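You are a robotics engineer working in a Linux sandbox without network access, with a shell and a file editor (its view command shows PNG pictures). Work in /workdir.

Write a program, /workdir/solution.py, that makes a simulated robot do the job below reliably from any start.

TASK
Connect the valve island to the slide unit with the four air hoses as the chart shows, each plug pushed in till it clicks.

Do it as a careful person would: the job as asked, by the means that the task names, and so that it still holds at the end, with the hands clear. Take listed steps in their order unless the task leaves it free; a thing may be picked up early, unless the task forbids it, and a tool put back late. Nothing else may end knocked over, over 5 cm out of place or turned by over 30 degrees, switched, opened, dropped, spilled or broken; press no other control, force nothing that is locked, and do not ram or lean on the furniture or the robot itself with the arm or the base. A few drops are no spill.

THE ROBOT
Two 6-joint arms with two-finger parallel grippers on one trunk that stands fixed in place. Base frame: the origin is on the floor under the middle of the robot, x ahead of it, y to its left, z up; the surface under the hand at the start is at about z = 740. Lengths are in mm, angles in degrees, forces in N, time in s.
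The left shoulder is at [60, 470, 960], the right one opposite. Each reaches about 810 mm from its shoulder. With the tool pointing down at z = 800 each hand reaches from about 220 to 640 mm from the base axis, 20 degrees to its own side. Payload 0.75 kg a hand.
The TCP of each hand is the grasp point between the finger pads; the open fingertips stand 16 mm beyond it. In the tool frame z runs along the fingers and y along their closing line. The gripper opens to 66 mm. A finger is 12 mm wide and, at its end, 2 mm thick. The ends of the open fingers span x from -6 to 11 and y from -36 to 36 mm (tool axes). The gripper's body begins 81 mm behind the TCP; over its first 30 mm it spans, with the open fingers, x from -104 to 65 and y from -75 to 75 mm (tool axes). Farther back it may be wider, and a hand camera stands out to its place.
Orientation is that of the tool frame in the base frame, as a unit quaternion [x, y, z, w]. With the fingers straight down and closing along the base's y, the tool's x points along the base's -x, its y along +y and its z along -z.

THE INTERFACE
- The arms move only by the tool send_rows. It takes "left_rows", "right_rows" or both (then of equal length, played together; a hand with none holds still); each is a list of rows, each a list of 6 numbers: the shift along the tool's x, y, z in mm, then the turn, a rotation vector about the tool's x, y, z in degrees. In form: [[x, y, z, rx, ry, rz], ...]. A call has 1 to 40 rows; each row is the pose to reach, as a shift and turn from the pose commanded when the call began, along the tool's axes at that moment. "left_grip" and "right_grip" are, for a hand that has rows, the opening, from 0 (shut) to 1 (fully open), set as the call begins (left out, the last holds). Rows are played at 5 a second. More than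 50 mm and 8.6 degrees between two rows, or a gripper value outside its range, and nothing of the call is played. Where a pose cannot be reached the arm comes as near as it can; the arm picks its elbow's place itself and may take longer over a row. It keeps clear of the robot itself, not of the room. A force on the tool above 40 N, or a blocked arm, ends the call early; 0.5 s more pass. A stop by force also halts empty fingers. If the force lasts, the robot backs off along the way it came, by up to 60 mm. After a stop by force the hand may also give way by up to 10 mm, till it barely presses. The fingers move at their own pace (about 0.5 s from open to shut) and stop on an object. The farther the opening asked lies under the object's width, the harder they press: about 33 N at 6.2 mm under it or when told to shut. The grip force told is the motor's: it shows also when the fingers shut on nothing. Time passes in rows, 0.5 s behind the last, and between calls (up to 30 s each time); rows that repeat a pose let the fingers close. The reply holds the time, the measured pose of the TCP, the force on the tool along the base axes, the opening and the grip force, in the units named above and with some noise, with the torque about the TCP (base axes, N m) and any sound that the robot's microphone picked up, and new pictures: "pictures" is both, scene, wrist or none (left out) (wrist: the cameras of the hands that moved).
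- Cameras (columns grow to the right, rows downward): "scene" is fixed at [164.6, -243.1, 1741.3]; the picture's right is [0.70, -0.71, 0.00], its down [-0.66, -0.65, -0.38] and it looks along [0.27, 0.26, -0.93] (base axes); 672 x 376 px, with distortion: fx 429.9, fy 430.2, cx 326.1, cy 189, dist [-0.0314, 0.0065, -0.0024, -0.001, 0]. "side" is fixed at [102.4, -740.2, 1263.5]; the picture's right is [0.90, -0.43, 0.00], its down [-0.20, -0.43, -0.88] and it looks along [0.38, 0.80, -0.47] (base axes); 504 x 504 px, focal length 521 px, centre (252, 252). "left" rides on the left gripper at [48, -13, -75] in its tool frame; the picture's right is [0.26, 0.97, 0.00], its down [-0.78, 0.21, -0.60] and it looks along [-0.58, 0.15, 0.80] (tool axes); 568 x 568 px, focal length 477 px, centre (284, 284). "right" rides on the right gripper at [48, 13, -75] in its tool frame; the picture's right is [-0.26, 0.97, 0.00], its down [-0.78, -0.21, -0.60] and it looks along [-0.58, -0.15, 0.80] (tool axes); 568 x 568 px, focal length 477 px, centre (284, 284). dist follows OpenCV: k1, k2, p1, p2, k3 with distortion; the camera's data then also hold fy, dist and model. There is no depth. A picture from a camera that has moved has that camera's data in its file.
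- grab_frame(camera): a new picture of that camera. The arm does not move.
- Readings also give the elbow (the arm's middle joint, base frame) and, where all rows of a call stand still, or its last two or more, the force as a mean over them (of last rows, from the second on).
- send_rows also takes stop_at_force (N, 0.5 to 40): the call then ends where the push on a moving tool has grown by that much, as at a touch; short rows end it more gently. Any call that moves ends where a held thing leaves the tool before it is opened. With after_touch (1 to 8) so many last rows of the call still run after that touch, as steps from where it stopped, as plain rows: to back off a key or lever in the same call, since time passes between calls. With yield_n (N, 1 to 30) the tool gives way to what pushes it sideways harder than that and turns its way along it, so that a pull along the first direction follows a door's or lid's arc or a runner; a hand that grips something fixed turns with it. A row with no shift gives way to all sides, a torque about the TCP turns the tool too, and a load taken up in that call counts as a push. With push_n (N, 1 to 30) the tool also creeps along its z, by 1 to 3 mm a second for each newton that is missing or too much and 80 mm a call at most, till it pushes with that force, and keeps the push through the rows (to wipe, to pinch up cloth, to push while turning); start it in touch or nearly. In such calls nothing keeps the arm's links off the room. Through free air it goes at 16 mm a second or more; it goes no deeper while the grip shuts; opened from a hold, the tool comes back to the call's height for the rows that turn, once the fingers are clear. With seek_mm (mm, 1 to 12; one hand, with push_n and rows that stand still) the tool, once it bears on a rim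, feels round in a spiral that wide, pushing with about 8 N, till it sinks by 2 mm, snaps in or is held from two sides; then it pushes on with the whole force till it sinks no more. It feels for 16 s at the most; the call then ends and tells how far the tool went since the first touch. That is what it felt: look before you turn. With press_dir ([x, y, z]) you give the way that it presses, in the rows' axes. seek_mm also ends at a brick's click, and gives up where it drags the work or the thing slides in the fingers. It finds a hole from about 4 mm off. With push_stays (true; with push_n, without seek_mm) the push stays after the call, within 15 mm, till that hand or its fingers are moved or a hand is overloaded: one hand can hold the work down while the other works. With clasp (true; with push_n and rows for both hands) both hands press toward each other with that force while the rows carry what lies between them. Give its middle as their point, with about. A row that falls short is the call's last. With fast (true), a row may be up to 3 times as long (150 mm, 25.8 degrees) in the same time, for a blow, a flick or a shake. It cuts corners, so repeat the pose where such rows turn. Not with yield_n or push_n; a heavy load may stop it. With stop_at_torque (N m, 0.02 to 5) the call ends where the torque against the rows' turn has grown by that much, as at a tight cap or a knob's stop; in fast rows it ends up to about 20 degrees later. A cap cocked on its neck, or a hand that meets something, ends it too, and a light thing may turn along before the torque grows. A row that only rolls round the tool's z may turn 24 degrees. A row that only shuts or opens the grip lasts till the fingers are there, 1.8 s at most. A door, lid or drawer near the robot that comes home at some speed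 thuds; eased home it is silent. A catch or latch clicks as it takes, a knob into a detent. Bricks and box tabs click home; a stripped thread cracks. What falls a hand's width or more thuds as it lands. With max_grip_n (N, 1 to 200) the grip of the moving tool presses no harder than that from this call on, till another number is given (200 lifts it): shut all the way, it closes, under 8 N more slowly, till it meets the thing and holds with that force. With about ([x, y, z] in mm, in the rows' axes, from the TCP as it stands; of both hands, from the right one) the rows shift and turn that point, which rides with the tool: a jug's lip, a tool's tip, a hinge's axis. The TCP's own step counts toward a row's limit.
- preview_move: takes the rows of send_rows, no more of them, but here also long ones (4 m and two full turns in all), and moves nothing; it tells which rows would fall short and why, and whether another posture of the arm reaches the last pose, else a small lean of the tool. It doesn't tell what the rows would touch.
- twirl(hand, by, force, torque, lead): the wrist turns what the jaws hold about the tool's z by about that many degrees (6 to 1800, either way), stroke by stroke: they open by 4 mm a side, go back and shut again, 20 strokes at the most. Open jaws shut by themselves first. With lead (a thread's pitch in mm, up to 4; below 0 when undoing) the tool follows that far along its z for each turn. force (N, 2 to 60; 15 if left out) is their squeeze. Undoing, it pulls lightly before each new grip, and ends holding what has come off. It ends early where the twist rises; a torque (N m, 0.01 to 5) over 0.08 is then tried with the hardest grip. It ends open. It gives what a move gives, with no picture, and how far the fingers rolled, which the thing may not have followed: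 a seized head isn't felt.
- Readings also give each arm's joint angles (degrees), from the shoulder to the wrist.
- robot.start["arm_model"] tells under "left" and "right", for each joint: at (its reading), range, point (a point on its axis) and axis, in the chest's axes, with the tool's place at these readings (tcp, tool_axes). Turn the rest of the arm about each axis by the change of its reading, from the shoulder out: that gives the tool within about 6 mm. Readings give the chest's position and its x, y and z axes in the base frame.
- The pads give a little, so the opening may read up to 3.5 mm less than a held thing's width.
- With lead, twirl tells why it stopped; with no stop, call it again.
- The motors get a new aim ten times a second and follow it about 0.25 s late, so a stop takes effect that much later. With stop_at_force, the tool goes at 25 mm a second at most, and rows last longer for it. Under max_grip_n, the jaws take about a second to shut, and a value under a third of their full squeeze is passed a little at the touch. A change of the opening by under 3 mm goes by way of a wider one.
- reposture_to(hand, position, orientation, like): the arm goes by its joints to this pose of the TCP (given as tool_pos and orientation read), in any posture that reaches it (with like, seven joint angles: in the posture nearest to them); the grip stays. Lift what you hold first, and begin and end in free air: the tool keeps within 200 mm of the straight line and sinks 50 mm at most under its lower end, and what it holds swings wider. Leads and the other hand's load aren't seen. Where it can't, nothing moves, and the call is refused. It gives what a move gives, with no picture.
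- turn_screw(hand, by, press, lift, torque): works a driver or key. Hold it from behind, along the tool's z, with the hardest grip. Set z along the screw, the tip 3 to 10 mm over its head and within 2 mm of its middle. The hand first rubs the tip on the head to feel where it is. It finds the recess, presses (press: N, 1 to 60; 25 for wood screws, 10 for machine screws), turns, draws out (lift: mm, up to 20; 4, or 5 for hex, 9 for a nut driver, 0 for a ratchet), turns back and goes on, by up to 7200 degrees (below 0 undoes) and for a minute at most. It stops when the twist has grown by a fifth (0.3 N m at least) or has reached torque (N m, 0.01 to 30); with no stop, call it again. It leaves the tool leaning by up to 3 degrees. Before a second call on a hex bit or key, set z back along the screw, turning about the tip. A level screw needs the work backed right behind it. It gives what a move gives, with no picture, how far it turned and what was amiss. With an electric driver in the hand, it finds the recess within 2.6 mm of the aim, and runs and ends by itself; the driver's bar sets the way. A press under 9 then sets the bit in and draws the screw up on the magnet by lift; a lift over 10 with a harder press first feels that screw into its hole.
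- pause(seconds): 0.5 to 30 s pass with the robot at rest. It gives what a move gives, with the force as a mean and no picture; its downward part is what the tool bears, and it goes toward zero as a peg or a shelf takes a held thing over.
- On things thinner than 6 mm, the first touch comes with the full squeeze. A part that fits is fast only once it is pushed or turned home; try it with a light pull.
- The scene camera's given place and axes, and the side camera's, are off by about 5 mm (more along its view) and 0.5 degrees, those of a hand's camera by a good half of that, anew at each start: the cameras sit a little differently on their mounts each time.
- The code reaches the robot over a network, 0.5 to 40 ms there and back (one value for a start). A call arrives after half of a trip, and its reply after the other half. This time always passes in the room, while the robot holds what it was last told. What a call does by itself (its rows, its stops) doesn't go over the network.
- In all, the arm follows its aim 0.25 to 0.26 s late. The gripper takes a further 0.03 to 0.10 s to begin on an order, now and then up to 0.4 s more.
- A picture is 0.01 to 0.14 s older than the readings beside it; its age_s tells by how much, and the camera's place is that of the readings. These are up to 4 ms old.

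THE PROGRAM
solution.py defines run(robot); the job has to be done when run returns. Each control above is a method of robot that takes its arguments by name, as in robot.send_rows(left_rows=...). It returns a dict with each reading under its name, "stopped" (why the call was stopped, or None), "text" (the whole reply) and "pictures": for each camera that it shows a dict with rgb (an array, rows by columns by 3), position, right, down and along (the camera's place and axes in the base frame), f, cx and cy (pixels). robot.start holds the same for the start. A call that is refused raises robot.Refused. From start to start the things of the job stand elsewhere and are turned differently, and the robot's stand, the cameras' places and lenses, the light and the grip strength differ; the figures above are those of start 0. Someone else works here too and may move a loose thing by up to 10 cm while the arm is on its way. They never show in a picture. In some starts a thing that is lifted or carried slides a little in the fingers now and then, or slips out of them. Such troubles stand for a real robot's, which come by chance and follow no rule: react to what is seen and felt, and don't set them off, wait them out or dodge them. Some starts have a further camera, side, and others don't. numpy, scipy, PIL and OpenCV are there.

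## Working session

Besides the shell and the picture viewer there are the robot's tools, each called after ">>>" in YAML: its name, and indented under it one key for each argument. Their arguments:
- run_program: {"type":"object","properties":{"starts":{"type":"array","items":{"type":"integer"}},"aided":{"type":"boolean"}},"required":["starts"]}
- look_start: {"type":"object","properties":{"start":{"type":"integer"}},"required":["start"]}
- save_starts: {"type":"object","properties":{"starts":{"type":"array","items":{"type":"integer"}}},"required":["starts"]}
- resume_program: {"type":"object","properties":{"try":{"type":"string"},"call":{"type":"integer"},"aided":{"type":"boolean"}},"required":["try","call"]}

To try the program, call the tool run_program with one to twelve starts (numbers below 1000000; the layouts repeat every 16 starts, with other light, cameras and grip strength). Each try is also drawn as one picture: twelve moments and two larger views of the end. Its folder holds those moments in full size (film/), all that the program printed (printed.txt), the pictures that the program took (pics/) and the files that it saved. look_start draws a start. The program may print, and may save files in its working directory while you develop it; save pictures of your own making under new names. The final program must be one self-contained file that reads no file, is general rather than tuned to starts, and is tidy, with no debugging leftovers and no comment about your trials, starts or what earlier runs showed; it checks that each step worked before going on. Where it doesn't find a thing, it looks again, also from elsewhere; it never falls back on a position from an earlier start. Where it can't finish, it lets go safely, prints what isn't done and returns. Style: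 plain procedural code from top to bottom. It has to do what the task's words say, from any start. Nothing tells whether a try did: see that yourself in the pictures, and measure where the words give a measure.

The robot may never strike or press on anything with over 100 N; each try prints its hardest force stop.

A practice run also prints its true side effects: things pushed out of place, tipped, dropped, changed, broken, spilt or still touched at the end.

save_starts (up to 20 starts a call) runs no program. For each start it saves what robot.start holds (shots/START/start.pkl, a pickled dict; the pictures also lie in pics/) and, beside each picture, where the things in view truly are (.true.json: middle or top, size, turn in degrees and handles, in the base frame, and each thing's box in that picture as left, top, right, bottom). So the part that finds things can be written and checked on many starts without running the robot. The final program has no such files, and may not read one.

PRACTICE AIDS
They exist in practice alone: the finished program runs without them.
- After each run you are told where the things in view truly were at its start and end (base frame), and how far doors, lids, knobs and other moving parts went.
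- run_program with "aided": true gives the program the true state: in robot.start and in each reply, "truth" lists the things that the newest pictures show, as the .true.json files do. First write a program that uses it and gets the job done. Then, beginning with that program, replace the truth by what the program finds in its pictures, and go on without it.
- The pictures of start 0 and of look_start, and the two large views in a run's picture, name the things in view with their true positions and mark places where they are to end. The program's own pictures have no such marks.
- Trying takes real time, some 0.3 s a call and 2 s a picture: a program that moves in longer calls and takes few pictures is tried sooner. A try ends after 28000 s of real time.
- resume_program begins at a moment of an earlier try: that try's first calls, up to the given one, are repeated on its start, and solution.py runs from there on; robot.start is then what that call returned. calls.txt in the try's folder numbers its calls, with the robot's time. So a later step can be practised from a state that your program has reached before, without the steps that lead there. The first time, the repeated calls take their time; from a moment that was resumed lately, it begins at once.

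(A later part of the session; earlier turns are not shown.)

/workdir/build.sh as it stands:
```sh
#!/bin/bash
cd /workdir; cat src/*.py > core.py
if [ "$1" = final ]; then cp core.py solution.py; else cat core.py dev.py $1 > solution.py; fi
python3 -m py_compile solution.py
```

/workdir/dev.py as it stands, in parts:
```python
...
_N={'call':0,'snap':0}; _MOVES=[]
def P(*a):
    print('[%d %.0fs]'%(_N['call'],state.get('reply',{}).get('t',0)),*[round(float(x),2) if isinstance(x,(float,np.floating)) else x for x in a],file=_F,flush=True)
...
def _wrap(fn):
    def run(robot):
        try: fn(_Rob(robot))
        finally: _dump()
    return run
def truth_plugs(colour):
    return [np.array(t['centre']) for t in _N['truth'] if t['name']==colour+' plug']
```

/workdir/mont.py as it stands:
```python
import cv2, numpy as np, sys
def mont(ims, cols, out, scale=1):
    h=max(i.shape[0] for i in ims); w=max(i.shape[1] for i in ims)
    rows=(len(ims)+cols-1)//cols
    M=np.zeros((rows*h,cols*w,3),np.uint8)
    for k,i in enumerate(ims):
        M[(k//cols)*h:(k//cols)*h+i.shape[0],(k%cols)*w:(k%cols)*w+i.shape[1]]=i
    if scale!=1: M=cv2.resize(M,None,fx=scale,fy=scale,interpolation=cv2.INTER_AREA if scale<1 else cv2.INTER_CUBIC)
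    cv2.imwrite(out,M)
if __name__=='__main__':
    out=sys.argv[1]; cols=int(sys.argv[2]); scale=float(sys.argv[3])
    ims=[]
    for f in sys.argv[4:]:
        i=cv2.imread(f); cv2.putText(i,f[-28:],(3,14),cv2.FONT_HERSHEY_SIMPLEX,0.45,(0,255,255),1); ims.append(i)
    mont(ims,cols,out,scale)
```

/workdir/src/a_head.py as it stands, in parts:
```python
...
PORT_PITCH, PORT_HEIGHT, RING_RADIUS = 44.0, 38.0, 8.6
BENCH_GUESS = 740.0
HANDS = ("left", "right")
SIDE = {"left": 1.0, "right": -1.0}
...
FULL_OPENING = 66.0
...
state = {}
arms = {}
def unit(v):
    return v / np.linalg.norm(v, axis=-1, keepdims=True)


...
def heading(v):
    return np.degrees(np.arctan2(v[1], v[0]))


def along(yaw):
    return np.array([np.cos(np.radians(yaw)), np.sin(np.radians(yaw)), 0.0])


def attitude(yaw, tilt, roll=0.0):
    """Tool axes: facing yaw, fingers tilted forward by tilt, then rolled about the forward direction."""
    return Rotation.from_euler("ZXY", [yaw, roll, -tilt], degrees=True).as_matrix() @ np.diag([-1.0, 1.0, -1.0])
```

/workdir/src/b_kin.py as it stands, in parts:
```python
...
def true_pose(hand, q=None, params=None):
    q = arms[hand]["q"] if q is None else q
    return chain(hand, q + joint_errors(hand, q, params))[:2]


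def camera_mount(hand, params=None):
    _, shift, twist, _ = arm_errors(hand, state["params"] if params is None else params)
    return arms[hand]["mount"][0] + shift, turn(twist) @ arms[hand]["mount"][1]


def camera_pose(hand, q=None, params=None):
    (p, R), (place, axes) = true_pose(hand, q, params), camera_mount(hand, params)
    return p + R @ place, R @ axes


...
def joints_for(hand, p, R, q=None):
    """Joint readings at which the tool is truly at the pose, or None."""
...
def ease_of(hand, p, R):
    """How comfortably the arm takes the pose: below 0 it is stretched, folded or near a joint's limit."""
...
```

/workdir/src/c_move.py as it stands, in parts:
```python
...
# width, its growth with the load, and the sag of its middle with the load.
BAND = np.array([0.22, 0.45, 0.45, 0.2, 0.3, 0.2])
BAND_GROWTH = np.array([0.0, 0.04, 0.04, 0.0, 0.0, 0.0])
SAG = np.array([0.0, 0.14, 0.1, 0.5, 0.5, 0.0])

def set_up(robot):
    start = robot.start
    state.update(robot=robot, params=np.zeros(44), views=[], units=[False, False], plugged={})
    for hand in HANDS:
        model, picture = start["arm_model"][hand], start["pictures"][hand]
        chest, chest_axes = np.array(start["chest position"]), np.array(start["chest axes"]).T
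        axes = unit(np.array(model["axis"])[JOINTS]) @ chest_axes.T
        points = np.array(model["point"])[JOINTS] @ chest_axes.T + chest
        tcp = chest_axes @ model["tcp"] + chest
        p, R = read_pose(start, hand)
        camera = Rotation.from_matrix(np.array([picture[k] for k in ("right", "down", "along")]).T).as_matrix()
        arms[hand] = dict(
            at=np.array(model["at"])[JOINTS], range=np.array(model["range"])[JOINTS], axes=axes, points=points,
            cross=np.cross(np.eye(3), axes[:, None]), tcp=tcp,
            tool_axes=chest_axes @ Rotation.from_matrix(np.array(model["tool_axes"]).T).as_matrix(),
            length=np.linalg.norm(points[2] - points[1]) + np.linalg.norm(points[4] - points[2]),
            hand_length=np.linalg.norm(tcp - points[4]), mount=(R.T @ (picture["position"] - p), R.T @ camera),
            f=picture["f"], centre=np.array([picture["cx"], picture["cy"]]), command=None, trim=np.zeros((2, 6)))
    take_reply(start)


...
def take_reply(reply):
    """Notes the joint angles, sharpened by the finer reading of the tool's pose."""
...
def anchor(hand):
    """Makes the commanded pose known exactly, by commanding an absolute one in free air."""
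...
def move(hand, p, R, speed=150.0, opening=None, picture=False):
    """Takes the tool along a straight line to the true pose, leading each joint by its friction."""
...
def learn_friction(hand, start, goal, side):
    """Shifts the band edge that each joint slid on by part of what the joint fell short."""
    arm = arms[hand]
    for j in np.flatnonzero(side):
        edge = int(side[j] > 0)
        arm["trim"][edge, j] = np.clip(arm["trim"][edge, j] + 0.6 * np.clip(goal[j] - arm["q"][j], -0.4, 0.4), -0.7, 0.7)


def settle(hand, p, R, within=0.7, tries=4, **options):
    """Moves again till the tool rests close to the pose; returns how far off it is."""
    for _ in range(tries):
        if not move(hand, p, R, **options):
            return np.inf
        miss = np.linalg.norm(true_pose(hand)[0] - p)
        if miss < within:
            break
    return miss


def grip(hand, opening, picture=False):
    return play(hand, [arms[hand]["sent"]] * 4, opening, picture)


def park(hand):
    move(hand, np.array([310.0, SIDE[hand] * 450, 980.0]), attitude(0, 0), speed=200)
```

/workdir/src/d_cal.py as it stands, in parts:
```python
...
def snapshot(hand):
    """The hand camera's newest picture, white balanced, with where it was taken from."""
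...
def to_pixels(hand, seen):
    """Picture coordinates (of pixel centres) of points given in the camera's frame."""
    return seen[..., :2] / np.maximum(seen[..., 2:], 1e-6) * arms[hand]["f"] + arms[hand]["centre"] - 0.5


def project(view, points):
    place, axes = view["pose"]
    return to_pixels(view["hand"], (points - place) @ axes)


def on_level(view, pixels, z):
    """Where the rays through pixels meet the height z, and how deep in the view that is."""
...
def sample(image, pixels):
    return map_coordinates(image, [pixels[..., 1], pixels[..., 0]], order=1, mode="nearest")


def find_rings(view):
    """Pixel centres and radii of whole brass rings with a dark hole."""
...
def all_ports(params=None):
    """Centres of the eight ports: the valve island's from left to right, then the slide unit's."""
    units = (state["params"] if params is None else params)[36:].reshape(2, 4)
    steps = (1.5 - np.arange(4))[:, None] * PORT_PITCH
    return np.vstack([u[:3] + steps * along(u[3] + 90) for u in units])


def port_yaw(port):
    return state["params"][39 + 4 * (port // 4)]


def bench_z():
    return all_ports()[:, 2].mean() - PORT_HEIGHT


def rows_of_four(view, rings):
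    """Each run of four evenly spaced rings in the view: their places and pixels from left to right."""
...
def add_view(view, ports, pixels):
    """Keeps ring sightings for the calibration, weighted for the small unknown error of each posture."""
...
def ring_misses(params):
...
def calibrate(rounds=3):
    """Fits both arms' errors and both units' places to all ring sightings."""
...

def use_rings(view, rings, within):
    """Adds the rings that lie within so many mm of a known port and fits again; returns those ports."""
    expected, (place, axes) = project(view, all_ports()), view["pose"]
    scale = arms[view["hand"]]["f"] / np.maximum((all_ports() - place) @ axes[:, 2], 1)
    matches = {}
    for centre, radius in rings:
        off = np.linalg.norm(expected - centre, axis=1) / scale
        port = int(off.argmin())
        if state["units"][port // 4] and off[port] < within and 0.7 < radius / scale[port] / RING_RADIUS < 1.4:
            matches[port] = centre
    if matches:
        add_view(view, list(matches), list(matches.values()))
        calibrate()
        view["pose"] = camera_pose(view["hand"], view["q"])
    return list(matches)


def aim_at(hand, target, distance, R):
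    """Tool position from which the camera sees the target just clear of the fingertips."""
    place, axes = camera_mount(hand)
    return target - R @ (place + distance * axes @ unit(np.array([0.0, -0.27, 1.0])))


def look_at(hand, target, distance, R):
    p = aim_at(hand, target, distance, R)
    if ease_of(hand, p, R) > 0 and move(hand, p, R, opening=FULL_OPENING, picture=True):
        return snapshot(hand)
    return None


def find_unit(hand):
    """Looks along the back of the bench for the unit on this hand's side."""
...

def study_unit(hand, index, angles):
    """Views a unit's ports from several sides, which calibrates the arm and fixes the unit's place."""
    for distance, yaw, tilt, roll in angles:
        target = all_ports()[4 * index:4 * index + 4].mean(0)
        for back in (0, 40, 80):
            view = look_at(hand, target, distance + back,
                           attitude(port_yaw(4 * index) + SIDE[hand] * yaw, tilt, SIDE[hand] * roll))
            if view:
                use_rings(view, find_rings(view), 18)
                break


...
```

View /workdir/v/a.png

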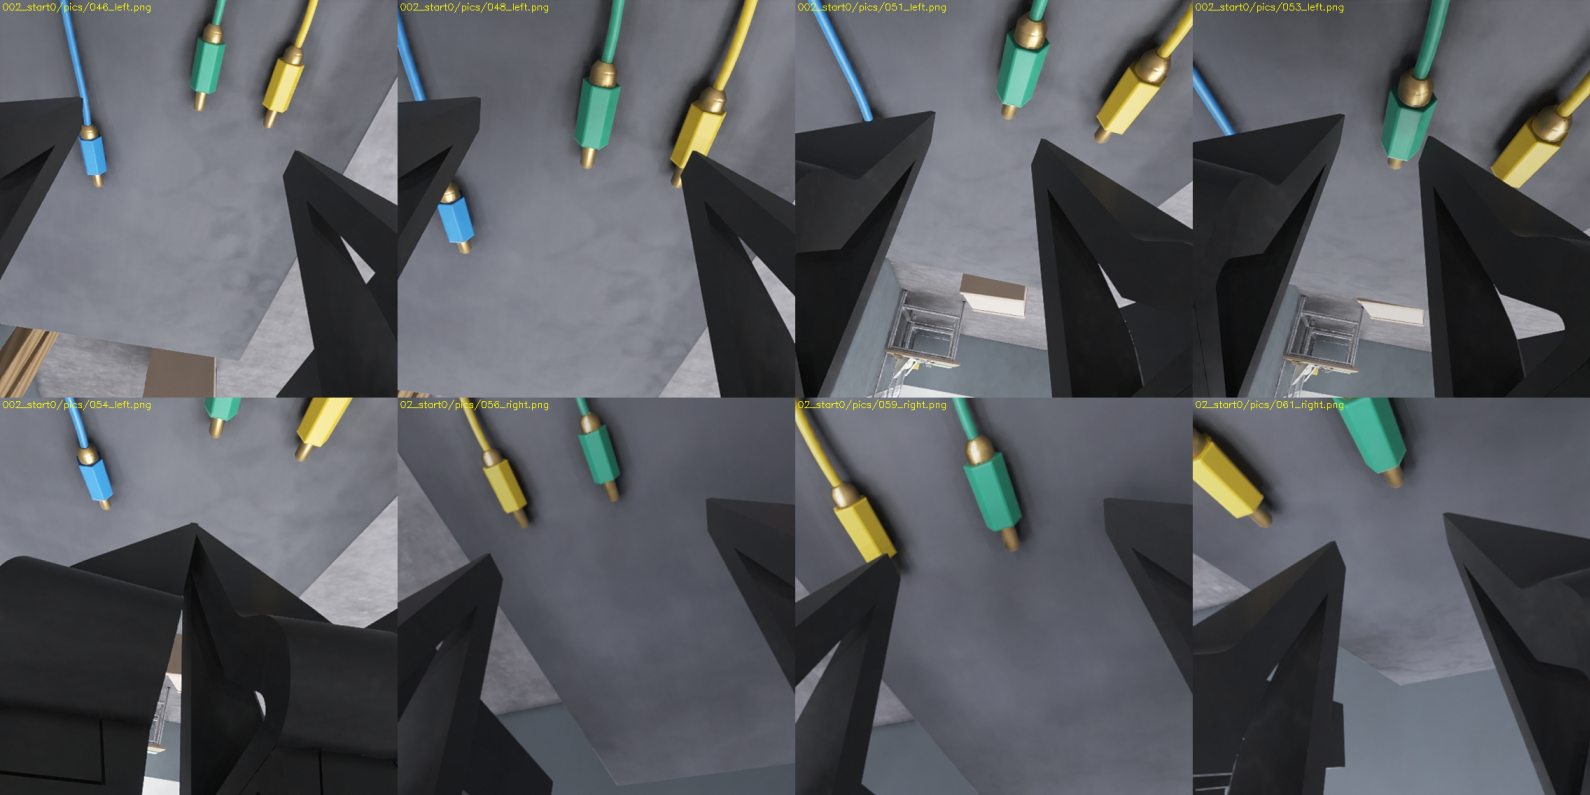

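```bash
cd /workdir && cat > t8.py <<'E'
import pickle,numpy as np
np.set_printoptions(suppress=True,linewidth=200,precision=2)
M=[]
for r in ('007_start0','007_start20'):
    d=pickle.load(open(f'runs/{r}/end.pkl','rb'))
    for m in d['moves']: M.append((r,)+m)
for j in range(6):
  for r in ('007_start0','007_start20'):
   for h in ('left','right'):
    mm=[m for m in M if m[0]==r and m[1]==h]
    st=np.array([m[2][j] for m in mm]);q=np.array([m[5][j] for m in mm]);se=np.array([m[6][j] for m in mm]);ld=np.array([m[7][j] for m in mm]);sd=np.array([m[4][j] for m in mm])
    ok=(np.abs(q-st)>0.15)&(sd!=0)&(np.sign(q-st)==sd)
    A=np.c_[np.ones(len(q)),ld,sd,sd*np.abs(ld)][ok]; y=(se-q)[ok]
    A2=A[:,[0,1,2]] if j in(1,2) else A[:,[0,2]] if j in (0,5) else A[:,[0,1,2]]
    c=np.linalg.lstsq(A2,y,rcond=None)[0]
    print(j,r[-7:],h,ok.sum(),'load',ld.min().round(2),ld.max().round(2),c,'res',np.std(A2@c-y).round(3))
E
python3 t8.py
```

```text
0 _start0 left 31 load 0.0 0.0 [0.   0.12] res 0.106
0 _start0 right 33 load 0.0 0.0 [0.04 0.09] res 0.103
0 start20 left 31 load 0.0 0.0 [0.02 0.11] res 0.132
0 start20 right 45 load 0.0 0.0 [0.02 0.18] res 0.124
1 _start0 left 38 load 3.29 9.0 [ 0.34 -0.19  0.69] res 0.169
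1 _start0 right 37 load 3.32 9.1 [-0.07 -0.14  0.68] res 0.151
1 start20 left 36 load 3.22 9.52 [ 0.44 -0.2   0.78] res 0.222
1 start20 right 45 load 3.3 8.31 [ 0.43 -0.21  0.69] res 0.159
2 _start0 left 38 load 2.56 4.39 [ 0.36 -0.21  0.32] res 0.123
2 _start0 right 42 load 2.62 4.51 [ 0.33 -0.2   0.39] res 0.104
2 start20 left 47 load 2.61 4.51 [-0.14 -0.06  0.35] res 0.261
2 start20 right 44 load 2.62 4.38 [-0.15 -0.06  0.4 ] res 0.185
3 _start0 left 42 load -0.37 0.2 [ 0.04 -0.89 -0.01] res 0.433
3 _start0 right 49 load -0.29 0.37 [ 0.71 -2.93  0.18] res 1.271
3 start20 left 40 load -0.16 0.22 [ 0.09 -1.01  0.05] res 0.192
3 start20 right 47 load -0.36 0.32 [-0.05 -0.68 -0.03] res 0.576
4 _start0 left 43 load -0.25 0.44 [-0.01 -0.43  0.13] res 0.189
4 _start0 right 47 load -0.22 0.51 [-0.03 -0.3   0.16] res 0.167
4 start20 left 43 load -0.25 0.43 [ 0.01 -0.45  0.14] res 0.201
4 start20 right 44 load -0.38 0.51 [-0.05 -0.08  0.14] res 0.171
5 _start0 left 45 load 0.0 0.0 [-0.09 -0.04] res 0.458
5 _start0 right 52 load 0.0 0.0 [-0.54  0.19] res 1.299
5 start20 left 41 load 0.0 0.0 [-0.04  0.03] res 0.281
5 start20 right 53 load 0.0 0.0 [0.07 0.1 ] res 0.693
```

```bash
cd /workdir && python3 - <<'E'
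import re
s=open('src/c_move.py').read()
s=s.replace("BAND = np.array([0.22, 0.45, 0.45, 0.2, 0.3, 0.2])","BAND = np.array([0.15, 0.45, 0.25, 0.1, 0.17, 0.1])")
s=s.replace("SAG = np.array([0.0, 0.14, 0.1, 0.5, 0.5, 0.0])","SAG = np.array([0.0, 0.145, 0.1, 0.5, 0.4, 0.0])")
s=s.replace("""arm["trim"][edge, j] + 0.6 * np.clip(goal[j] - arm["q"][j], -0.4, 0.4), -0.7, 0.7)""","""arm["trim"][edge, j] + 0.3 * np.clip(goal[j] - arm["q"][j], -0.3, 0.3), -0.5, 0.5)""")
s=s.replace("command=None, trim=np.zeros((2, 6)))","command=None, trim=np.zeros((2, 6)),\n            studied=False)")
open('src/c_move.py','w').write(s)
s=open('src/d_cal.py').read()
a=s.index('def use_rings'); b=s.index('def aim_at')
s=s[:a]+'''def use_rings(view):
    """Adds the view's ports to the calibration and returns them. Till the arm is studied, only whole rows count."""
    rings, matches = find_rings(view), {}
    if arms[view["hand"]]["studied"]:
        expected, (place, axes) = project(view, all_ports()), view["pose"]
        scale = arms[view["hand"]]["f"] / np.maximum((all_ports() - place) @ axes[:, 2], 1)
        for centre, radius in rings:
            off = np.linalg.norm(expected - centre, axis=1) / scale
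            port = int(off.argmin())
            if off[port] < 8 and 0.7 < radius / scale[port] / RING_RADIUS < 1.4 and port not in state["plugged"]:
                matches[port] = centre
    else:
        for places, pixels in rows_of_four(view, rings):
            gaps = np.linalg.norm(all_ports().reshape(2, 4, 3).mean(1) - places.mean(0), axis=1)
            if gaps.min() < 100:
                matches.update(zip(4 * gaps.argmin() + np.arange(4), pixels))
    if matches:
        add_view(view, list(matches), list(matches.values()))
        calibrate()
        view["pose"] = camera_pose(view["hand"], view["q"])
    return list(matches)


'''+s[b:]
a=s.index('def study_unit')
s=s[:a]+'''def clear_of_units(p, R):
    """Whether the fingers and the gripper's body stay well away from the bench and the units."""
    corners = np.array([[0, -40, 16], [0, 40, 16]] + [[x, y, -81] for x in (-104, 65) for y in (-75, 75)])
    points, front = p + corners @ R.T, all_ports()[np.repeat(state["units"], 4), 0].min()
    floor = BENCH_GUESS + np.where(points[:, 0] > front - 35, 185, 70)
    return bool((points[:, 2] > floor).all() and points[:, 0].max() < front + 70)


def sight_of_ports(hand, p, R, ports):
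    """Whether the camera would see all these ports whole and not too aslant, with the tool at the pose."""
    place, axes = camera_mount(hand)
    rays = all_ports()[ports] - (p + R @ place)
    in_tool = rays @ R
    pixels = to_pixels(hand, in_tool @ axes)
    between_fingers = np.abs(place[1] + in_tool[:, 1] * (16 - place[2]) / in_tool[:, 2]) < 27
    past_fingers = place[0] + in_tool[:, 0] * (16 - place[2]) / in_tool[:, 2] > 14
    return bool((np.abs(pixels - arms[hand]["centre"]) < arms[hand]["centre"] - 30).all()
                and (between_fingers | past_fingers).all() and (unit(rays) @ along(port_yaw(ports[0])) > 0.45).all())


def study_unit(hand, index, count):
    """Views a unit's ports from postures as unlike as can be, which calibrates the arm and places the unit."""
    ports, chance, poses = 4 * index + np.arange(4), np.random.default_rng(index), []
    target = all_ports()[ports].mean(0)
    for distance, yaw, tilt, roll, shift in chance.uniform([180, -70, -5, -45, -60], [460, 45, 50, 40, 60], (1500, 5)):
        R = attitude(SIDE[hand] * yaw, tilt, SIDE[hand] * roll)
        p = aim_at(hand, target + shift * R[:, 1], distance, R)
        if (len(poses) < 120 and clear_of_units(p, R) and sight_of_ports(hand, p, R, ports)
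                and ease_of(hand, p, R) > 0.5):
            poses.append((joints_for(hand, p, R), distance, p, R))
    chosen = [v["q"] for v in state["views"] if v["hand"] == hand]
    for _ in range(count if poses else 0):
        q, _, p, R = max(poses, key=lambda pose: np.linalg.norm(
            (np.array(chosen) - pose[0]) * [1.5, 1, 1, 1, 1, 0.7], axis=1).min() / pose[1])
        chosen.append(q)
        if travel(hand, p, R, opening=FULL_OPENING, picture=True):
            use_rings(snapshot(hand))


def survey_units():
    for hand in HANDS:
        anchor(hand)
        park(hand)
    for index, hand in enumerate(HANDS):
        if not find_unit(hand):
            return False
        study_unit(hand, index, 7)
        park(hand)
    for index, hand in enumerate(HANDS):
        study_unit(hand, 1 - index, 2)
        arms[hand]["studied"] = True
        park(hand)
    return True
'''
open('src/d_cal.py','w').write(s)
s=open('src/c_move.py').read()
s=s.replace('''def settle(''','''def travel(hand, p, R, **options):
    """A longer move, which keeps above the units on its way."""
    return move(hand, p, R, **options)


def settle(''')
open('src/c_move.py','w').write(s)
E
cat > src/e_plug.py <<'E'


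# ---------------------------------------------------------------- plugs

# A plug is a coloured hexagon with a brass stem in front and a brass ferrule behind. Its frame has
# its origin in the hexagon's middle, x toward the stem and z across two flats.
HEX_HALF, HEX_FLAT, HEX_CORNER = 13.0, 6.5, 7.5
STEM_RADIUS, STEM_TIP = 3.0, 25.0
HUES = {"red": (357, 16), "yellow": (55, 13), "green": (155, 22), "blue": (203, 21)}


def colour_masks(image):
    hue, saturation, value = cv2.split(cv2.cvtColor(cv2.GaussianBlur(image, (0, 0), 0.8), cv2.COLOR_RGB2HSV))
    vivid = (saturation > 0.27) & (saturation * value > 14)
    masks = {name: vivid & (np.abs((hue - middle + 180) % 360 - 180) < width) for name, (middle, width) in HUES.items()}
    masks["brass"] = (np.abs(hue - 38) < 16) & (saturation > 0.17) & (saturation * value > 6)
    return masks


def bench_map(view, centre, half):
    """The view's colour masks as seen from above at the plugs' height, 1 mm to a cell, and the first cell's place."""
    corner = np.r_[centre[:2] - half, bench_z() + HEX_FLAT]
    cells = np.stack(np.meshgrid(np.arange(2 * half + 1), np.arange(2 * half + 1), [0], indexing="ij"), -1)[:, :, 0]
    pixels = project(view, corner + cells).astype(np.float32)
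    masks = colour_masks(view["image"])
    masks["seen"] = np.ones(view["image"].shape[:2], bool)
    return {name: cv2.remap(mask.astype(np.float32), pixels, None, cv2.INTER_LINEAR) for name, mask in masks.items()}, corner


def strip(cells, middle, direction, lengthwise, across):
    """The cells of a map in a rectangle along a direction."""
    u, v = np.meshgrid(np.arange(*lengthwise), np.arange(*across), indexing="ij")
    points = middle + u[..., None] * direction + v[..., None] * [-direction[1], direction[0]]
    return sample(cells, points[..., ::-1])


def find_plugs(view, reach=330):
    """Colour, rough place and heading of each whole plug that lies on the bench in the view."""
    maps, corner = bench_map(view, on_level(view, arms[view["hand"]]["centre"] - [0, 130], bench_z())[0], reach)
    plugs = []
    for colour in HUES:
        solid = cv2.morphologyEx((maps[colour] > 0.5).astype(np.uint8), cv2.MORPH_CLOSE, np.ones((3, 3), np.uint8))
        solid = cv2.morphologyEx(solid, cv2.MORPH_OPEN, cv2.getStructuringElement(cv2.MORPH_ELLIPSE, (11, 11)))
        count, labels = cv2.connectedComponents(solid)
        for label in range(1, count):
            cells = np.argwhere(labels == label)
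            middle = cells.mean(0)
            spread, axes = np.linalg.eigh(np.cov(cells.T))
            width, length = np.sqrt(12 * spread)
            if not (10 < width < 23 and 20 < length < 46 and length > 1.25 * width):
                continue
            if strip(maps["seen"], middle, axes[:, 1], (-30, 31), (-9, 10)).min() < 0.5:
                continue
            ends = []
            for direction in (axes[:, 1], -axes[:, 1]):
                hose = strip(maps[colour], middle, -direction, (31, 48), (-12, 13)).sum(1).clip(0, 4).mean() / 4
                brass = strip(np.maximum(maps["brass"], maps[colour]), middle, -direction, (17, 23), (-6, 7)).mean()
                ends.append((hose + brass, direction))
            direction = max(ends, key=lambda end: end[0])[1]
            if strip(maps["brass"], middle, direction, (-28, 29), (-6, 7)).sum() > 25:
                plugs.append(dict(colour=colour, place=corner + np.r_[middle, 0], yaw=heading(direction)))
    return plugs
E
cat >> dev.py <<'E'
def checkpoint(name):
    P('CHECKPOINT',name,_N['call'])
    _pk.dump(dict(arms=arms,state={k:v for k,v in state.items() if k not in ('robot','reply')},call=_N['call']),open('cp_%s.pkl'%name,'wb'))
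def restore(robot,path):
    d=_pk.load(open(path,'rb')); arms.update(d['arms']); state.update(d['state']); state['robot']=robot; _N['call']=d['call']; take_reply(robot.start)
    if 'truth' in robot.start: _N['truth']=robot.start['truth']
def report():
    P(state['params'][:18]);P(state['params'][18:36]);P(state['params'][36:]);P([(v['hand'][0],len(v['ports'])) for v in state['views']],np.std(ring_misses(state['params'])))
def rd(h):
    r=state['reply']; return 'p',true_pose(h)[0],'F',np.array(r[h+'_contact_force']),'T',np.array(r[h+'_wrist_torque']),'w',r[h+'_width'],'g',r[h+'_grip_force']
E
cat > exp2.py <<'E'
def _exp(robot):
    set_up(robot)
    P(survey_units()); report(); checkpoint('survey')
    for h in HANDS:
        for x,y in ((400,300),(330,300),(400,120)):
            v=look_at(h,np.array([x,all_ports()[:,1].mean()+SIDE[h]*y,746.]),330,attitude(0,-15))
            if v is None: P('no view'); continue
            for p in find_plugs(v):
                t=min(truth_plugs(p['colour']) or [np.zeros(3)],key=lambda t:np.linalg.norm(t-p['place']))
                P(v['name'],p['colour'],p['place'],p['yaw'],'err',p['place']+1.5*along(p['yaw'])-t)
        park(h)
    checkpoint('plugs')
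run=_wrap(_exp)
E
./build.sh exp2.py
```

```text
(no output)
```

>>> run_program:
  starts: [0,20]
  aided: true

```text
start 0: the program ran to its end; ended at 159 s after 37 calls; force stops 0; side effects: none; picture: runs/008_start0/film.png
truly, at the start (base frame, mm): blue air hose middle [425.0, 57.0, 743.0]; blue plug middle [388.0, 349.0, 746.0], turned -172.0 degrees; blue plug middle [489.0, -231.0, 746.0], turned -153.0 degrees; yellow air hose middle [276.0, -18.0, 743.0]; yellow plug middle [282.0, 279.0, 746.0], turned 175.0 degrees; yellow plug middle [271.0, -316.0, 746.0], turned 175.0 degrees; red air hose middle [487.0, 20.0, 743.0]; red plug middle [532.0, 314.0, 746.0], turned 166.0 degrees; red plug middle [428.0, -271.0, 746.0], turned 171.0 degrees; green air hose middle [327.0, -20.0, 743.0]; green plug middle [326.0, 278.0, 746.0], turned 176.0 degrees; green plug middle [328.0, -317.0, 746.0], turned 177.0 degrees
truly, at the end (base frame, mm): blue air hose middle [425.0, 57.0, 743.0]; blue plug middle [388.0, 349.0, 746.0], turned -172.0 degrees; blue plug middle [489.0, -231.0, 746.0], turned -153.0 degrees; yellow air hose middle [276.0, -18.0, 743.0]; yellow plug middle [282.0, 279.0, 746.0], turned 175.0 degrees; yellow plug middle [271.0, -316.0, 746.0], turned 175.0 degrees; red air hose middle [487.0, 20.0, 743.0]; red plug middle [532.0, 314.0, 746.0], turned 166.0 degrees; red plug middle [428.0, -271.0, 746.0], turned 171.0 degrees; green air hose middle [327.0, -20.0, 743.0]; green plug middle [326.0, 278.0, 746.0], turned 176.0 degrees; green plug middle [328.0, -317.0, 746.0], turned 177.0 degrees

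start 20: the program ran to its end; ended at 150 s after 37 calls; force stops 0; side effects: none; picture: runs/008_start20/film.png
truly, at the start (base frame, mm): blue air hose middle [516.0, -81.0, 743.0]; blue plug middle [483.0, 215.0, 746.0], turned -171.0 degrees; blue plug middle [549.0, -376.0, 746.0], turned -176.0 degrees; yellow air hose middle [337.0, -27.0, 743.0]; yellow plug middle [320.0, 270.0, 746.0], turned 179.0 degrees; yellow plug middle [354.0, -324.0, 746.0], turned 180.0 degrees; red air hose middle [543.0, -182.0, 743.0]; red plug middle [509.0, 113.0, 747.0], turned -82.0 degrees; red plug middle [582.0, -476.0, 746.0], turned -178.0 degrees; green air hose middle [488.0, -44.0, 743.0]; green plug middle [546.0, 245.0, 746.0], turned 170.0 degrees; green plug middle [452.0, -336.0, 746.0], turned 172.0 degrees
truly, at the end (base frame, mm): blue air hose middle [516.0, -81.0, 743.0]; blue plug middle [483.0, 215.0, 746.0], turned -171.0 degrees; blue plug middle [549.0, -376.0, 746.0], turned -176.0 degrees; yellow air hose middle [337.0, -27.0, 743.0]; yellow plug middle [320.0, 270.0, 746.0], turned 179.0 degrees; yellow plug middle [354.0, -324.0, 746.0], turned 180.0 degrees; red air hose middle [543.0, -182.0, 743.0]; red plug middle [509.0, 113.0, 747.0], turned -82.0 degrees; red plug middle [582.0, -476.0, 746.0], turned -178.0 degrees; green air hose middle [488.0, -44.0, 743.0]; green plug middle [546.0, 245.0, 746.0], turned 170.0 degrees; green plug middle [452.0, -336.0, 746.0], turned 172.0 degrees
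```

```bash
cd /workdir && cat runs/008_start0/out.txt runs/008_start20/out.txt; python3 mont.py v/a.png 7 0.45 runs/008_start0/snap/*.png
```

```text
[30 139s] True
[30 139s] [ 2.31  0.34 -0.24 -4.57 -1.46  0.46  2.23  2.35 -1.44 -0.32 -0.01 -0.06  0.   -0.02 -0.02  0.3   0.11  0.  ]
[30 139s] [-1.47  0.19  0.02  2.21  1.78  2.04  0.17  0.38 -1.76  0.01 -0.01  0.03  0.    0.03 -0.03 -0.39 -0.22  0.  ]
[30 139s] [ 528.28   81.1   778.23   -0.67  524.19 -189.29  778.18   -0.66]
[30 139s] [('l', 4), ('l', 4), ('l', 4), ('l', 4), ('l', 4), ('l', 4), ('l', 4), ('l', 4), ('r', 4), ('r', 4), ('r', 4), ('r', 4), ('r', 4), ('r', 4), ('l', 4), ('l', 4), ('r', 4), ('r', 4)] 0.39
[30 139s] CHECKPOINT survey 30
[31 142s] 0031_l red [534.49 310.35 746.7 ] 77.21 err [ 2.82 -2.18  0.7 ]
[31 142s] 0031_l green [329.   275.68 746.7 ] 88.59 err [ 3.04 -0.82  0.7 ]
[31 142s] 0031_l blue [391.74 347.08 746.7 ] 103.43 err [ 3.39 -0.46  0.7 ]
[32 144s] 0032_l red [535.39 310.74 746.7 ] 74.9 err [ 3.78 -1.81  0.7 ]
[32 144s] 0032_l yellow [285.03 277.72 746.7 ] 86.45 err [3.12 0.22 0.7 ]
[32 144s] 0032_l green [328.39 276.   746.7 ] 90.0 err [ 2.39 -0.5   0.7 ]
[32 144s] 0032_l blue [392.11 345.64 746.7 ] 93.62 err [ 4.01 -1.86  0.7 ]
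[32 144s] no view
[34 150s] 0034_r red [ 422.91 -271.2   746.7 ] 82.47 err [-4.9   1.29  0.7 ]
[35 152s] 0035_r red [ 423.16 -269.96  746.7 ] 84.64 err [-4.7   2.54  0.7 ]
[35 152s] 0035_r yellow [ 265.43 -313.36  746.7 ] -93.7 err [-5.66  1.15  0.7 ]
[35 152s] 0035_r green [ 322.3  -316.06  746.7 ] -90.0 err [-5.7  -0.56  0.7 ]
[36 155s] 0036_r red [ 423.13 -272.84  746.7 ] -94.65 err [-4.99 -3.34  0.7 ]
[36 155s] 0036_r blue [ 483.14 -233.2   746.7 ] -75.0 err [-5.47 -3.65  0.7 ]
[37 159s] CHECKPOINT plugs 37
[30 130s] True
[30 130s] [-0.12  0.21 -0.36  1.64 -0.79 -2.12 -0.13 -1.97 -1.86 -0.14  0.23  0.08  0.    0.    0.    0.04 -0.    0.  ]
[30 130s] [ 0.08  0.33 -0.15 -1.84  1.14  3.27  1.33 -1.78  0.66  0.09 -0.12  0.1   0.    0.   -0.01 -0.08 -0.15  0.  ]
[30 130s] [ 577.99  -20.18  779.12   -0.51  575.77 -290.4   779.1    -0.49]
[30 130s] [('l', 4), ('l', 4), ('l', 4), ('l', 4), ('l', 4), ('l', 4), ('l', 4), ('r', 4), ('r', 4), ('r', 4), ('r', 4), ('r', 4), ('r', 4), ('r', 4), ('l', 4), ('l', 4), ('r', 4), ('r', 4)] 0.23
[30 130s] CHECKPOINT survey 30
[31 134s] 0031_l red [509.74 106.36 747.61] 98.61 err [ 0.51 -5.16  0.61]
[31 134s] 0031_l yellow [323.33 266.93 747.61] 91.62 err [ 3.29 -1.57  1.61]
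[31 134s] 0031_l green [547.56 240.6  747.61] 76.91 err [ 1.9  -2.94  1.61]
[31 134s] 0031_l blue [484.95 209.42 747.61] 99.02 err [ 1.72 -4.1   1.61]
[32 136s] 0032_l red [509.19 106.42 747.61] 95.86 err [ 0.03 -5.09  0.61]
[32 136s] 0032_l yellow [322.79 266.69 747.61] 90.8 err [ 2.77 -1.81  1.61]
[32 136s] 0032_l green [547.15 240.64 747.61] 72.09 err [ 1.61 -2.93  1.61]
[32 136s] 0032_l blue [484.47 209.53 747.61] 96.61 err [ 1.3  -3.98  1.61]
[32 136s] no view
[34 142s] 0034_r red [ 576.32 -479.93  747.61] -79.69 err [-5.41 -5.41  1.61]
[34 142s] 0034_r blue [ 543.64 -378.92  747.61] -88.01 err [-5.31 -4.42  1.61]
[35 144s] 0035_r red [ 576.03 -480.25  747.61] -75.79 err [-5.6  -5.71  1.61]
[35 144s] 0035_r yellow [ 350.38 -324.25  747.61] -93.58 err [-3.71 -1.75  1.61]
[35 144s] 0035_r blue [ 543.51 -379.07  747.61] -86.09 err [-5.39 -4.57  1.61]
[36 147s] 0036_r yellow [ 350.87 -325.67  747.61] -88.69 err [-3.1  -3.17  1.61]
[36 147s] 0036_r green [ 448.48 -338.66  747.61] -96.58 err [-3.69 -4.15  1.61]
[36 147s] 0036_r blue [ 543.51 -380.35  747.61] -80.85 err [-5.25 -5.83  1.61]
[37 150s] CHECKPOINT plugs 37
```

View /workdir/v/a.png

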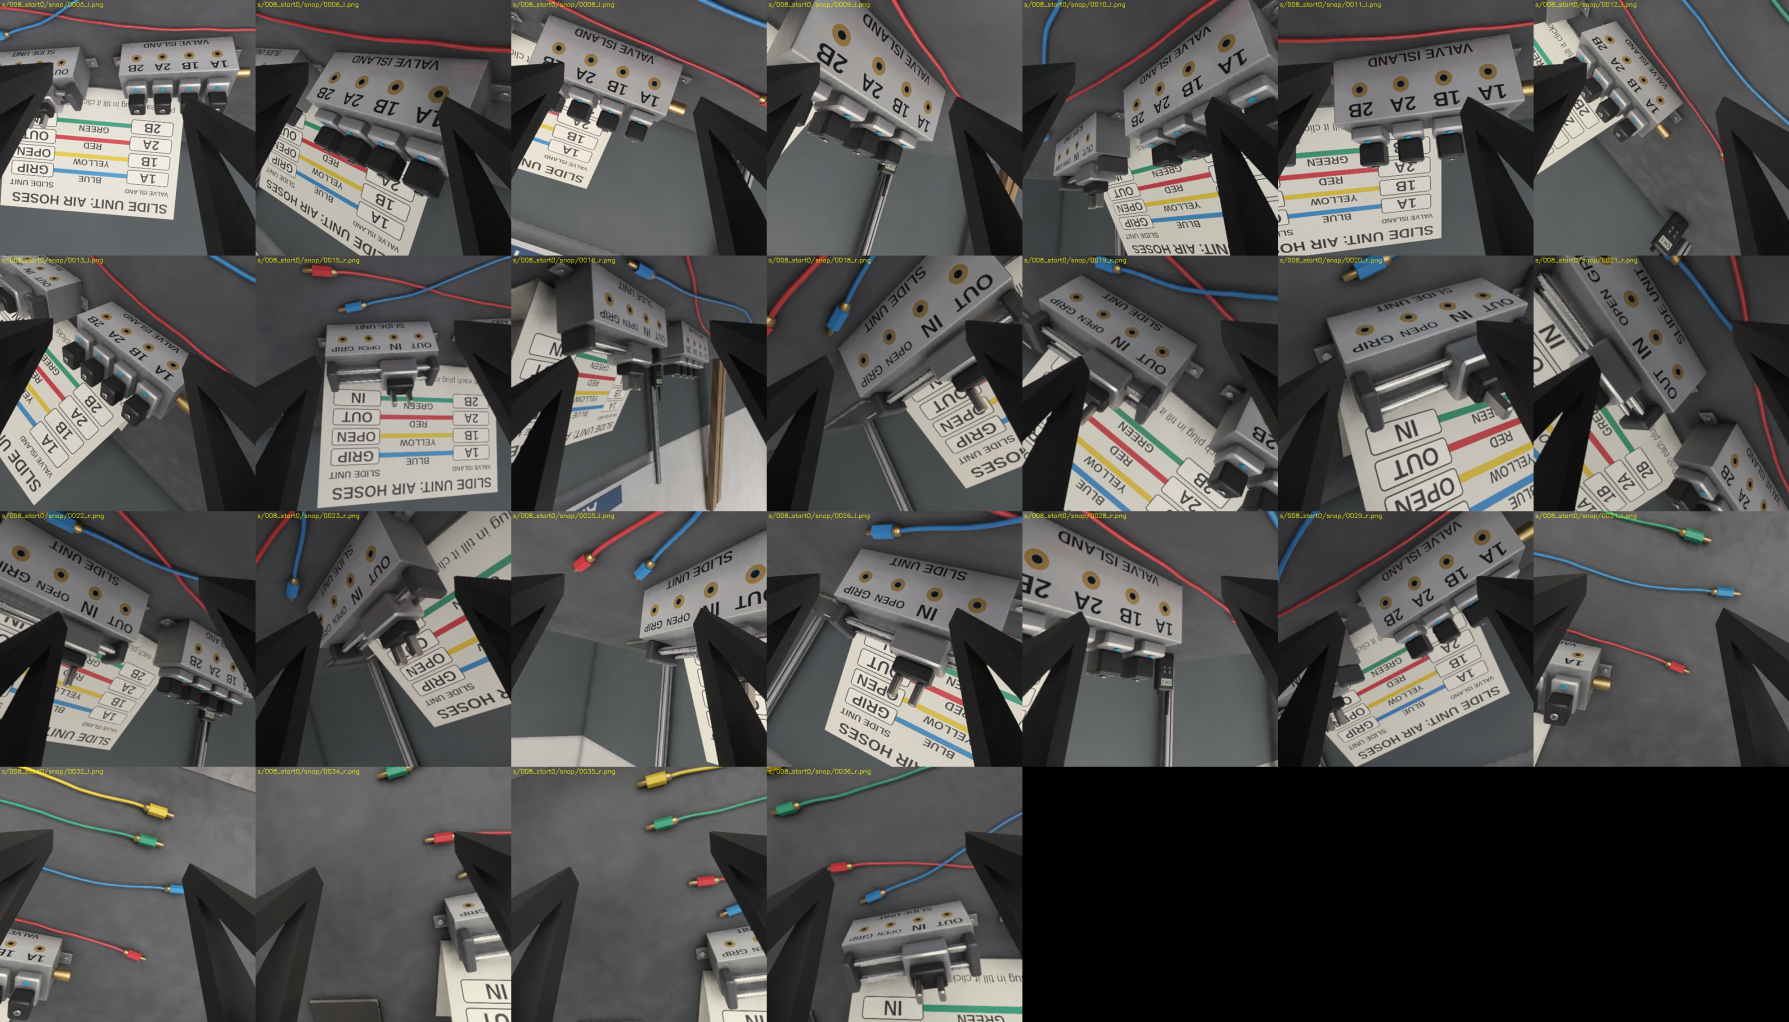

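```bash
cd /workdir && cat > exp3.py <<'E'
def _exp(robot):
    restore(robot,'/workdir/runs/008_start0/cp_plugs.pkl')
    h='right'; anchor(h)
    place=np.array([322.,-316,746.7]); yaw=-90; tilt=20
    def look(dist,tl):
        nonlocal place,yaw
        v=look_at(h,place,dist,attitude(yaw,tl))
        c=[p for p in find_plugs(v) if p['colour']=='green']
        P(v['name'],c)
        place,yaw=c[0]['place'],c[0]['yaw']
    look(220,0); look(150,10)
    R=attitude(yaw,tilt)
    goal=place-12*R[:,2]
    move(h,goal+[0,0,25],R,opening=30,picture=True); snapshot(h); P(*rd(h))
    for dz in (8,4,2,0,-1,-2,-3,-4):
        move(h,goal+[0,0,dz],R,speed=20); P(dz,true_pose(h)[0]-goal,*rd(h))
    snapshot(h)
    move(h,goal+[0,0,0],R,speed=20); P(true_pose(h)[0]-goal,*rd(h))
    grip(h,0,True); snapshot(h); P(*rd(h))
    grip(h,0); P(*rd(h))
    move(h,goal+[0,0,80],R,speed=60,picture=True); snapshot(h); P(*rd(h))
    port=all_ports()[5]; R=attitude(port_yaw(5),tilt)
    move(h,port-80*along(port_yaw(5))-12*R[:,2]+[0,0,40],R,picture=True); snapshot(h); P(*rd(h))
    move(h,port-50*along(port_yaw(5))-12*R[:,2],R,picture=True); snapshot(h); P(*rd(h))
    move(h,port-32*along(port_yaw(5))-12*R[:,2],R,picture=True,speed=30); snapshot(h); P(*rd(h))
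    checkpoint('front')
run=_wrap(_exp)
E
./build.sh exp3.py; tail -3 runs/008_start0/calls.txt
```

```text
35 152.0 s send_rows
36 155.2 s send_rows
37 159.0 s send_rows
```

>>> resume_program:
  try: "008_start0"
  call: 37
  aided: true

```text
start 0: the program ran to its end; ended at 202 s after 20 calls; force stops 0; side effects: green hose b is still touched; picture: runs/009_start0/film.png
truly, at the start (base frame, mm): blue air hose middle [425.0, 57.0, 743.0]; blue plug middle [388.0, 349.0, 746.0], turned -172.0 degrees; blue plug middle [489.0, -231.0, 746.0], turned -153.0 degrees; yellow air hose middle [276.0, -18.0, 743.0]; yellow plug middle [282.0, 279.0, 746.0], turned 175.0 degrees; yellow plug middle [271.0, -316.0, 746.0], turned 175.0 degrees; red air hose middle [487.0, 20.0, 743.0]; red plug middle [532.0, 314.0, 746.0], turned 166.0 degrees; red plug middle [428.0, -271.0, 746.0], turned 171.0 degrees; green air hose middle [327.0, -20.0, 743.0]; green plug middle [326.0, 278.0, 746.0], turned 176.0 degrees; green plug middle [328.0, -317.0, 746.0], turned 177.0 degrees
truly, at the end (base frame, mm): blue air hose middle [425.0, 57.0, 743.0]; blue plug middle [388.0, 349.0, 746.0], turned -172.0 degrees; blue plug middle [489.0, -231.0, 746.0], turned -153.0 degrees; yellow air hose middle [276.0, -18.0, 743.0]; yellow plug middle [282.0, 279.0, 746.0], turned 175.0 degrees; yellow plug middle [271.0, -316.0, 746.0], turned 175.0 degrees; red air hose middle [487.0, 20.0, 743.0]; red plug middle [532.0, 314.0, 746.0], turned 166.0 degrees; red plug middle [428.0, -271.0, 746.0], turned 171.0 degrees; green air hose middle [335.0, 11.0, 748.0]; green plug middle [325.0, 287.0, 746.0], turned 175.0 degrees; green plug middle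 [494.0, -163.0, 778.0], turned 102.0 degrees; hose chart middle [742.0, -109.0, 873.0], turned -101.0 degrees
```

```bash
cd /workdir && cat runs/009_start0/out.txt; python3 mont.py v/a.png 3 1 runs/009_start0/snap/*.png
```

```text
[39 165s] 0039_r [{'colour': 'green', 'place': array([ 322.46, -319.01,  746.7 ]), 'yaw': np.float64(-90.0)}]
[40 168s] 0040_r [{'colour': 'green', 'place': array([ 323.15, -319.84,  746.7 ]), 'yaw': np.float64(-91.260381246185)}]
[41 170s] p [ 322.7  -316.04  782.51] F [-0.8 -1.6  0.4] T [ 0.08 -0.02 -0.02] w 30.2 g 0.0
[42 172s] 8 [-0.85 -0.36  8.17] p [ 322.39 -316.1   766.14] F [0.5 0.4 1.1] T [-0.06  0.03 -0.06] w 30.2 g 0.0
[43 174s] 4 [-0.59 -0.36  3.68] p [ 322.65 -316.1   761.66] F [-0.3 -0.6  1.3] T [-0.03  0.06  0.01] w 30.2 g 0.0
[44 176s] 2 [-0.1  -0.05  2.03] p [ 323.14 -315.79  760.01] F [-1.3  0.4 -0.4] T [-0.06  0.03 -0.01] w 30.2 g 0.0
[45 178s] 0 [-0.44 -0.   -0.53] p [ 322.8  -315.74  757.44] F [-0.8 -1.1  2.8] T [-0.03  0.06  0.01] w 30.2 g 0.2
[46 179s] -1 [-0.24  0.1  -0.59] p [ 323.   -315.63  757.39] F [-2.1 -0.5  7. ] T [-0.02  0.22 -0.02] w 30.4 g 1.0
[47 181s] -2 [-0.12  0.04 -0.67] p [ 323.12 -315.69  757.31] F [-4.  -1.  15.3] T [-0.06  0.36 -0.08] w 30.5 g 2.0
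[48 183s] -3 [-0.03  0.06 -0.72] p [ 323.21 -315.68  757.26] F [-5.4 -3.4 17. ] T [ 0.07  0.36 -0.05] w 30.5 g 2.4
[49 184s] -4 [ 0.06  0.13 -0.68] p [ 323.3  -315.61  757.3 ] F [-5.7 -4.1 20.6] T [0.08 0.4  0.  ] w 30.6 g 2.2
[50 184s] TEXT ['taken']
[51 186s] [-0.6  -0.31  0.19] p [ 322.64 -316.04  758.17] F [ 1.7  1.  -2. ] T [ 0.05 -0.06  0.  ] w 30.0 g 0.0
[52 188s] p [ 322.37 -316.02  758.25] F [ 2.7  1.2 -0.3] T [-0.07  0.03 -0.04] w 13.3 g 33.6
[53 189s] p [ 322.29 -316.09  758.25] F [ 1.5  1.7 -0.1] T [-0.07  0.04 -0.02] w 13.3 g 32.7
[54 192s] p [ 322.76 -315.9   837.57] F [ 0.  -1.  -1.4] T [ 0.01 -0.09  0.  ] w 13.3 g 32.4
[55 197s] p [ 440.51 -165.96  827.42] F [-2.  -1.9  0.6] T [-0.03  0.01 -0.04] w 13.2 g 33.3
[56 199s] p [ 470.07 -165.34  789.03] F [-1.3 -1.1  0.3] T [-0.09  0.01  0.01] w 13.2 g 32.4
[57 202s] p [ 488.08 -167.24  787.99] F [-2.8 -1.4  0.3] T [ 0.04 -0.12  0.  ] w 13.2 g 33.1
[57 202s] CHECKPOINT front 57
```

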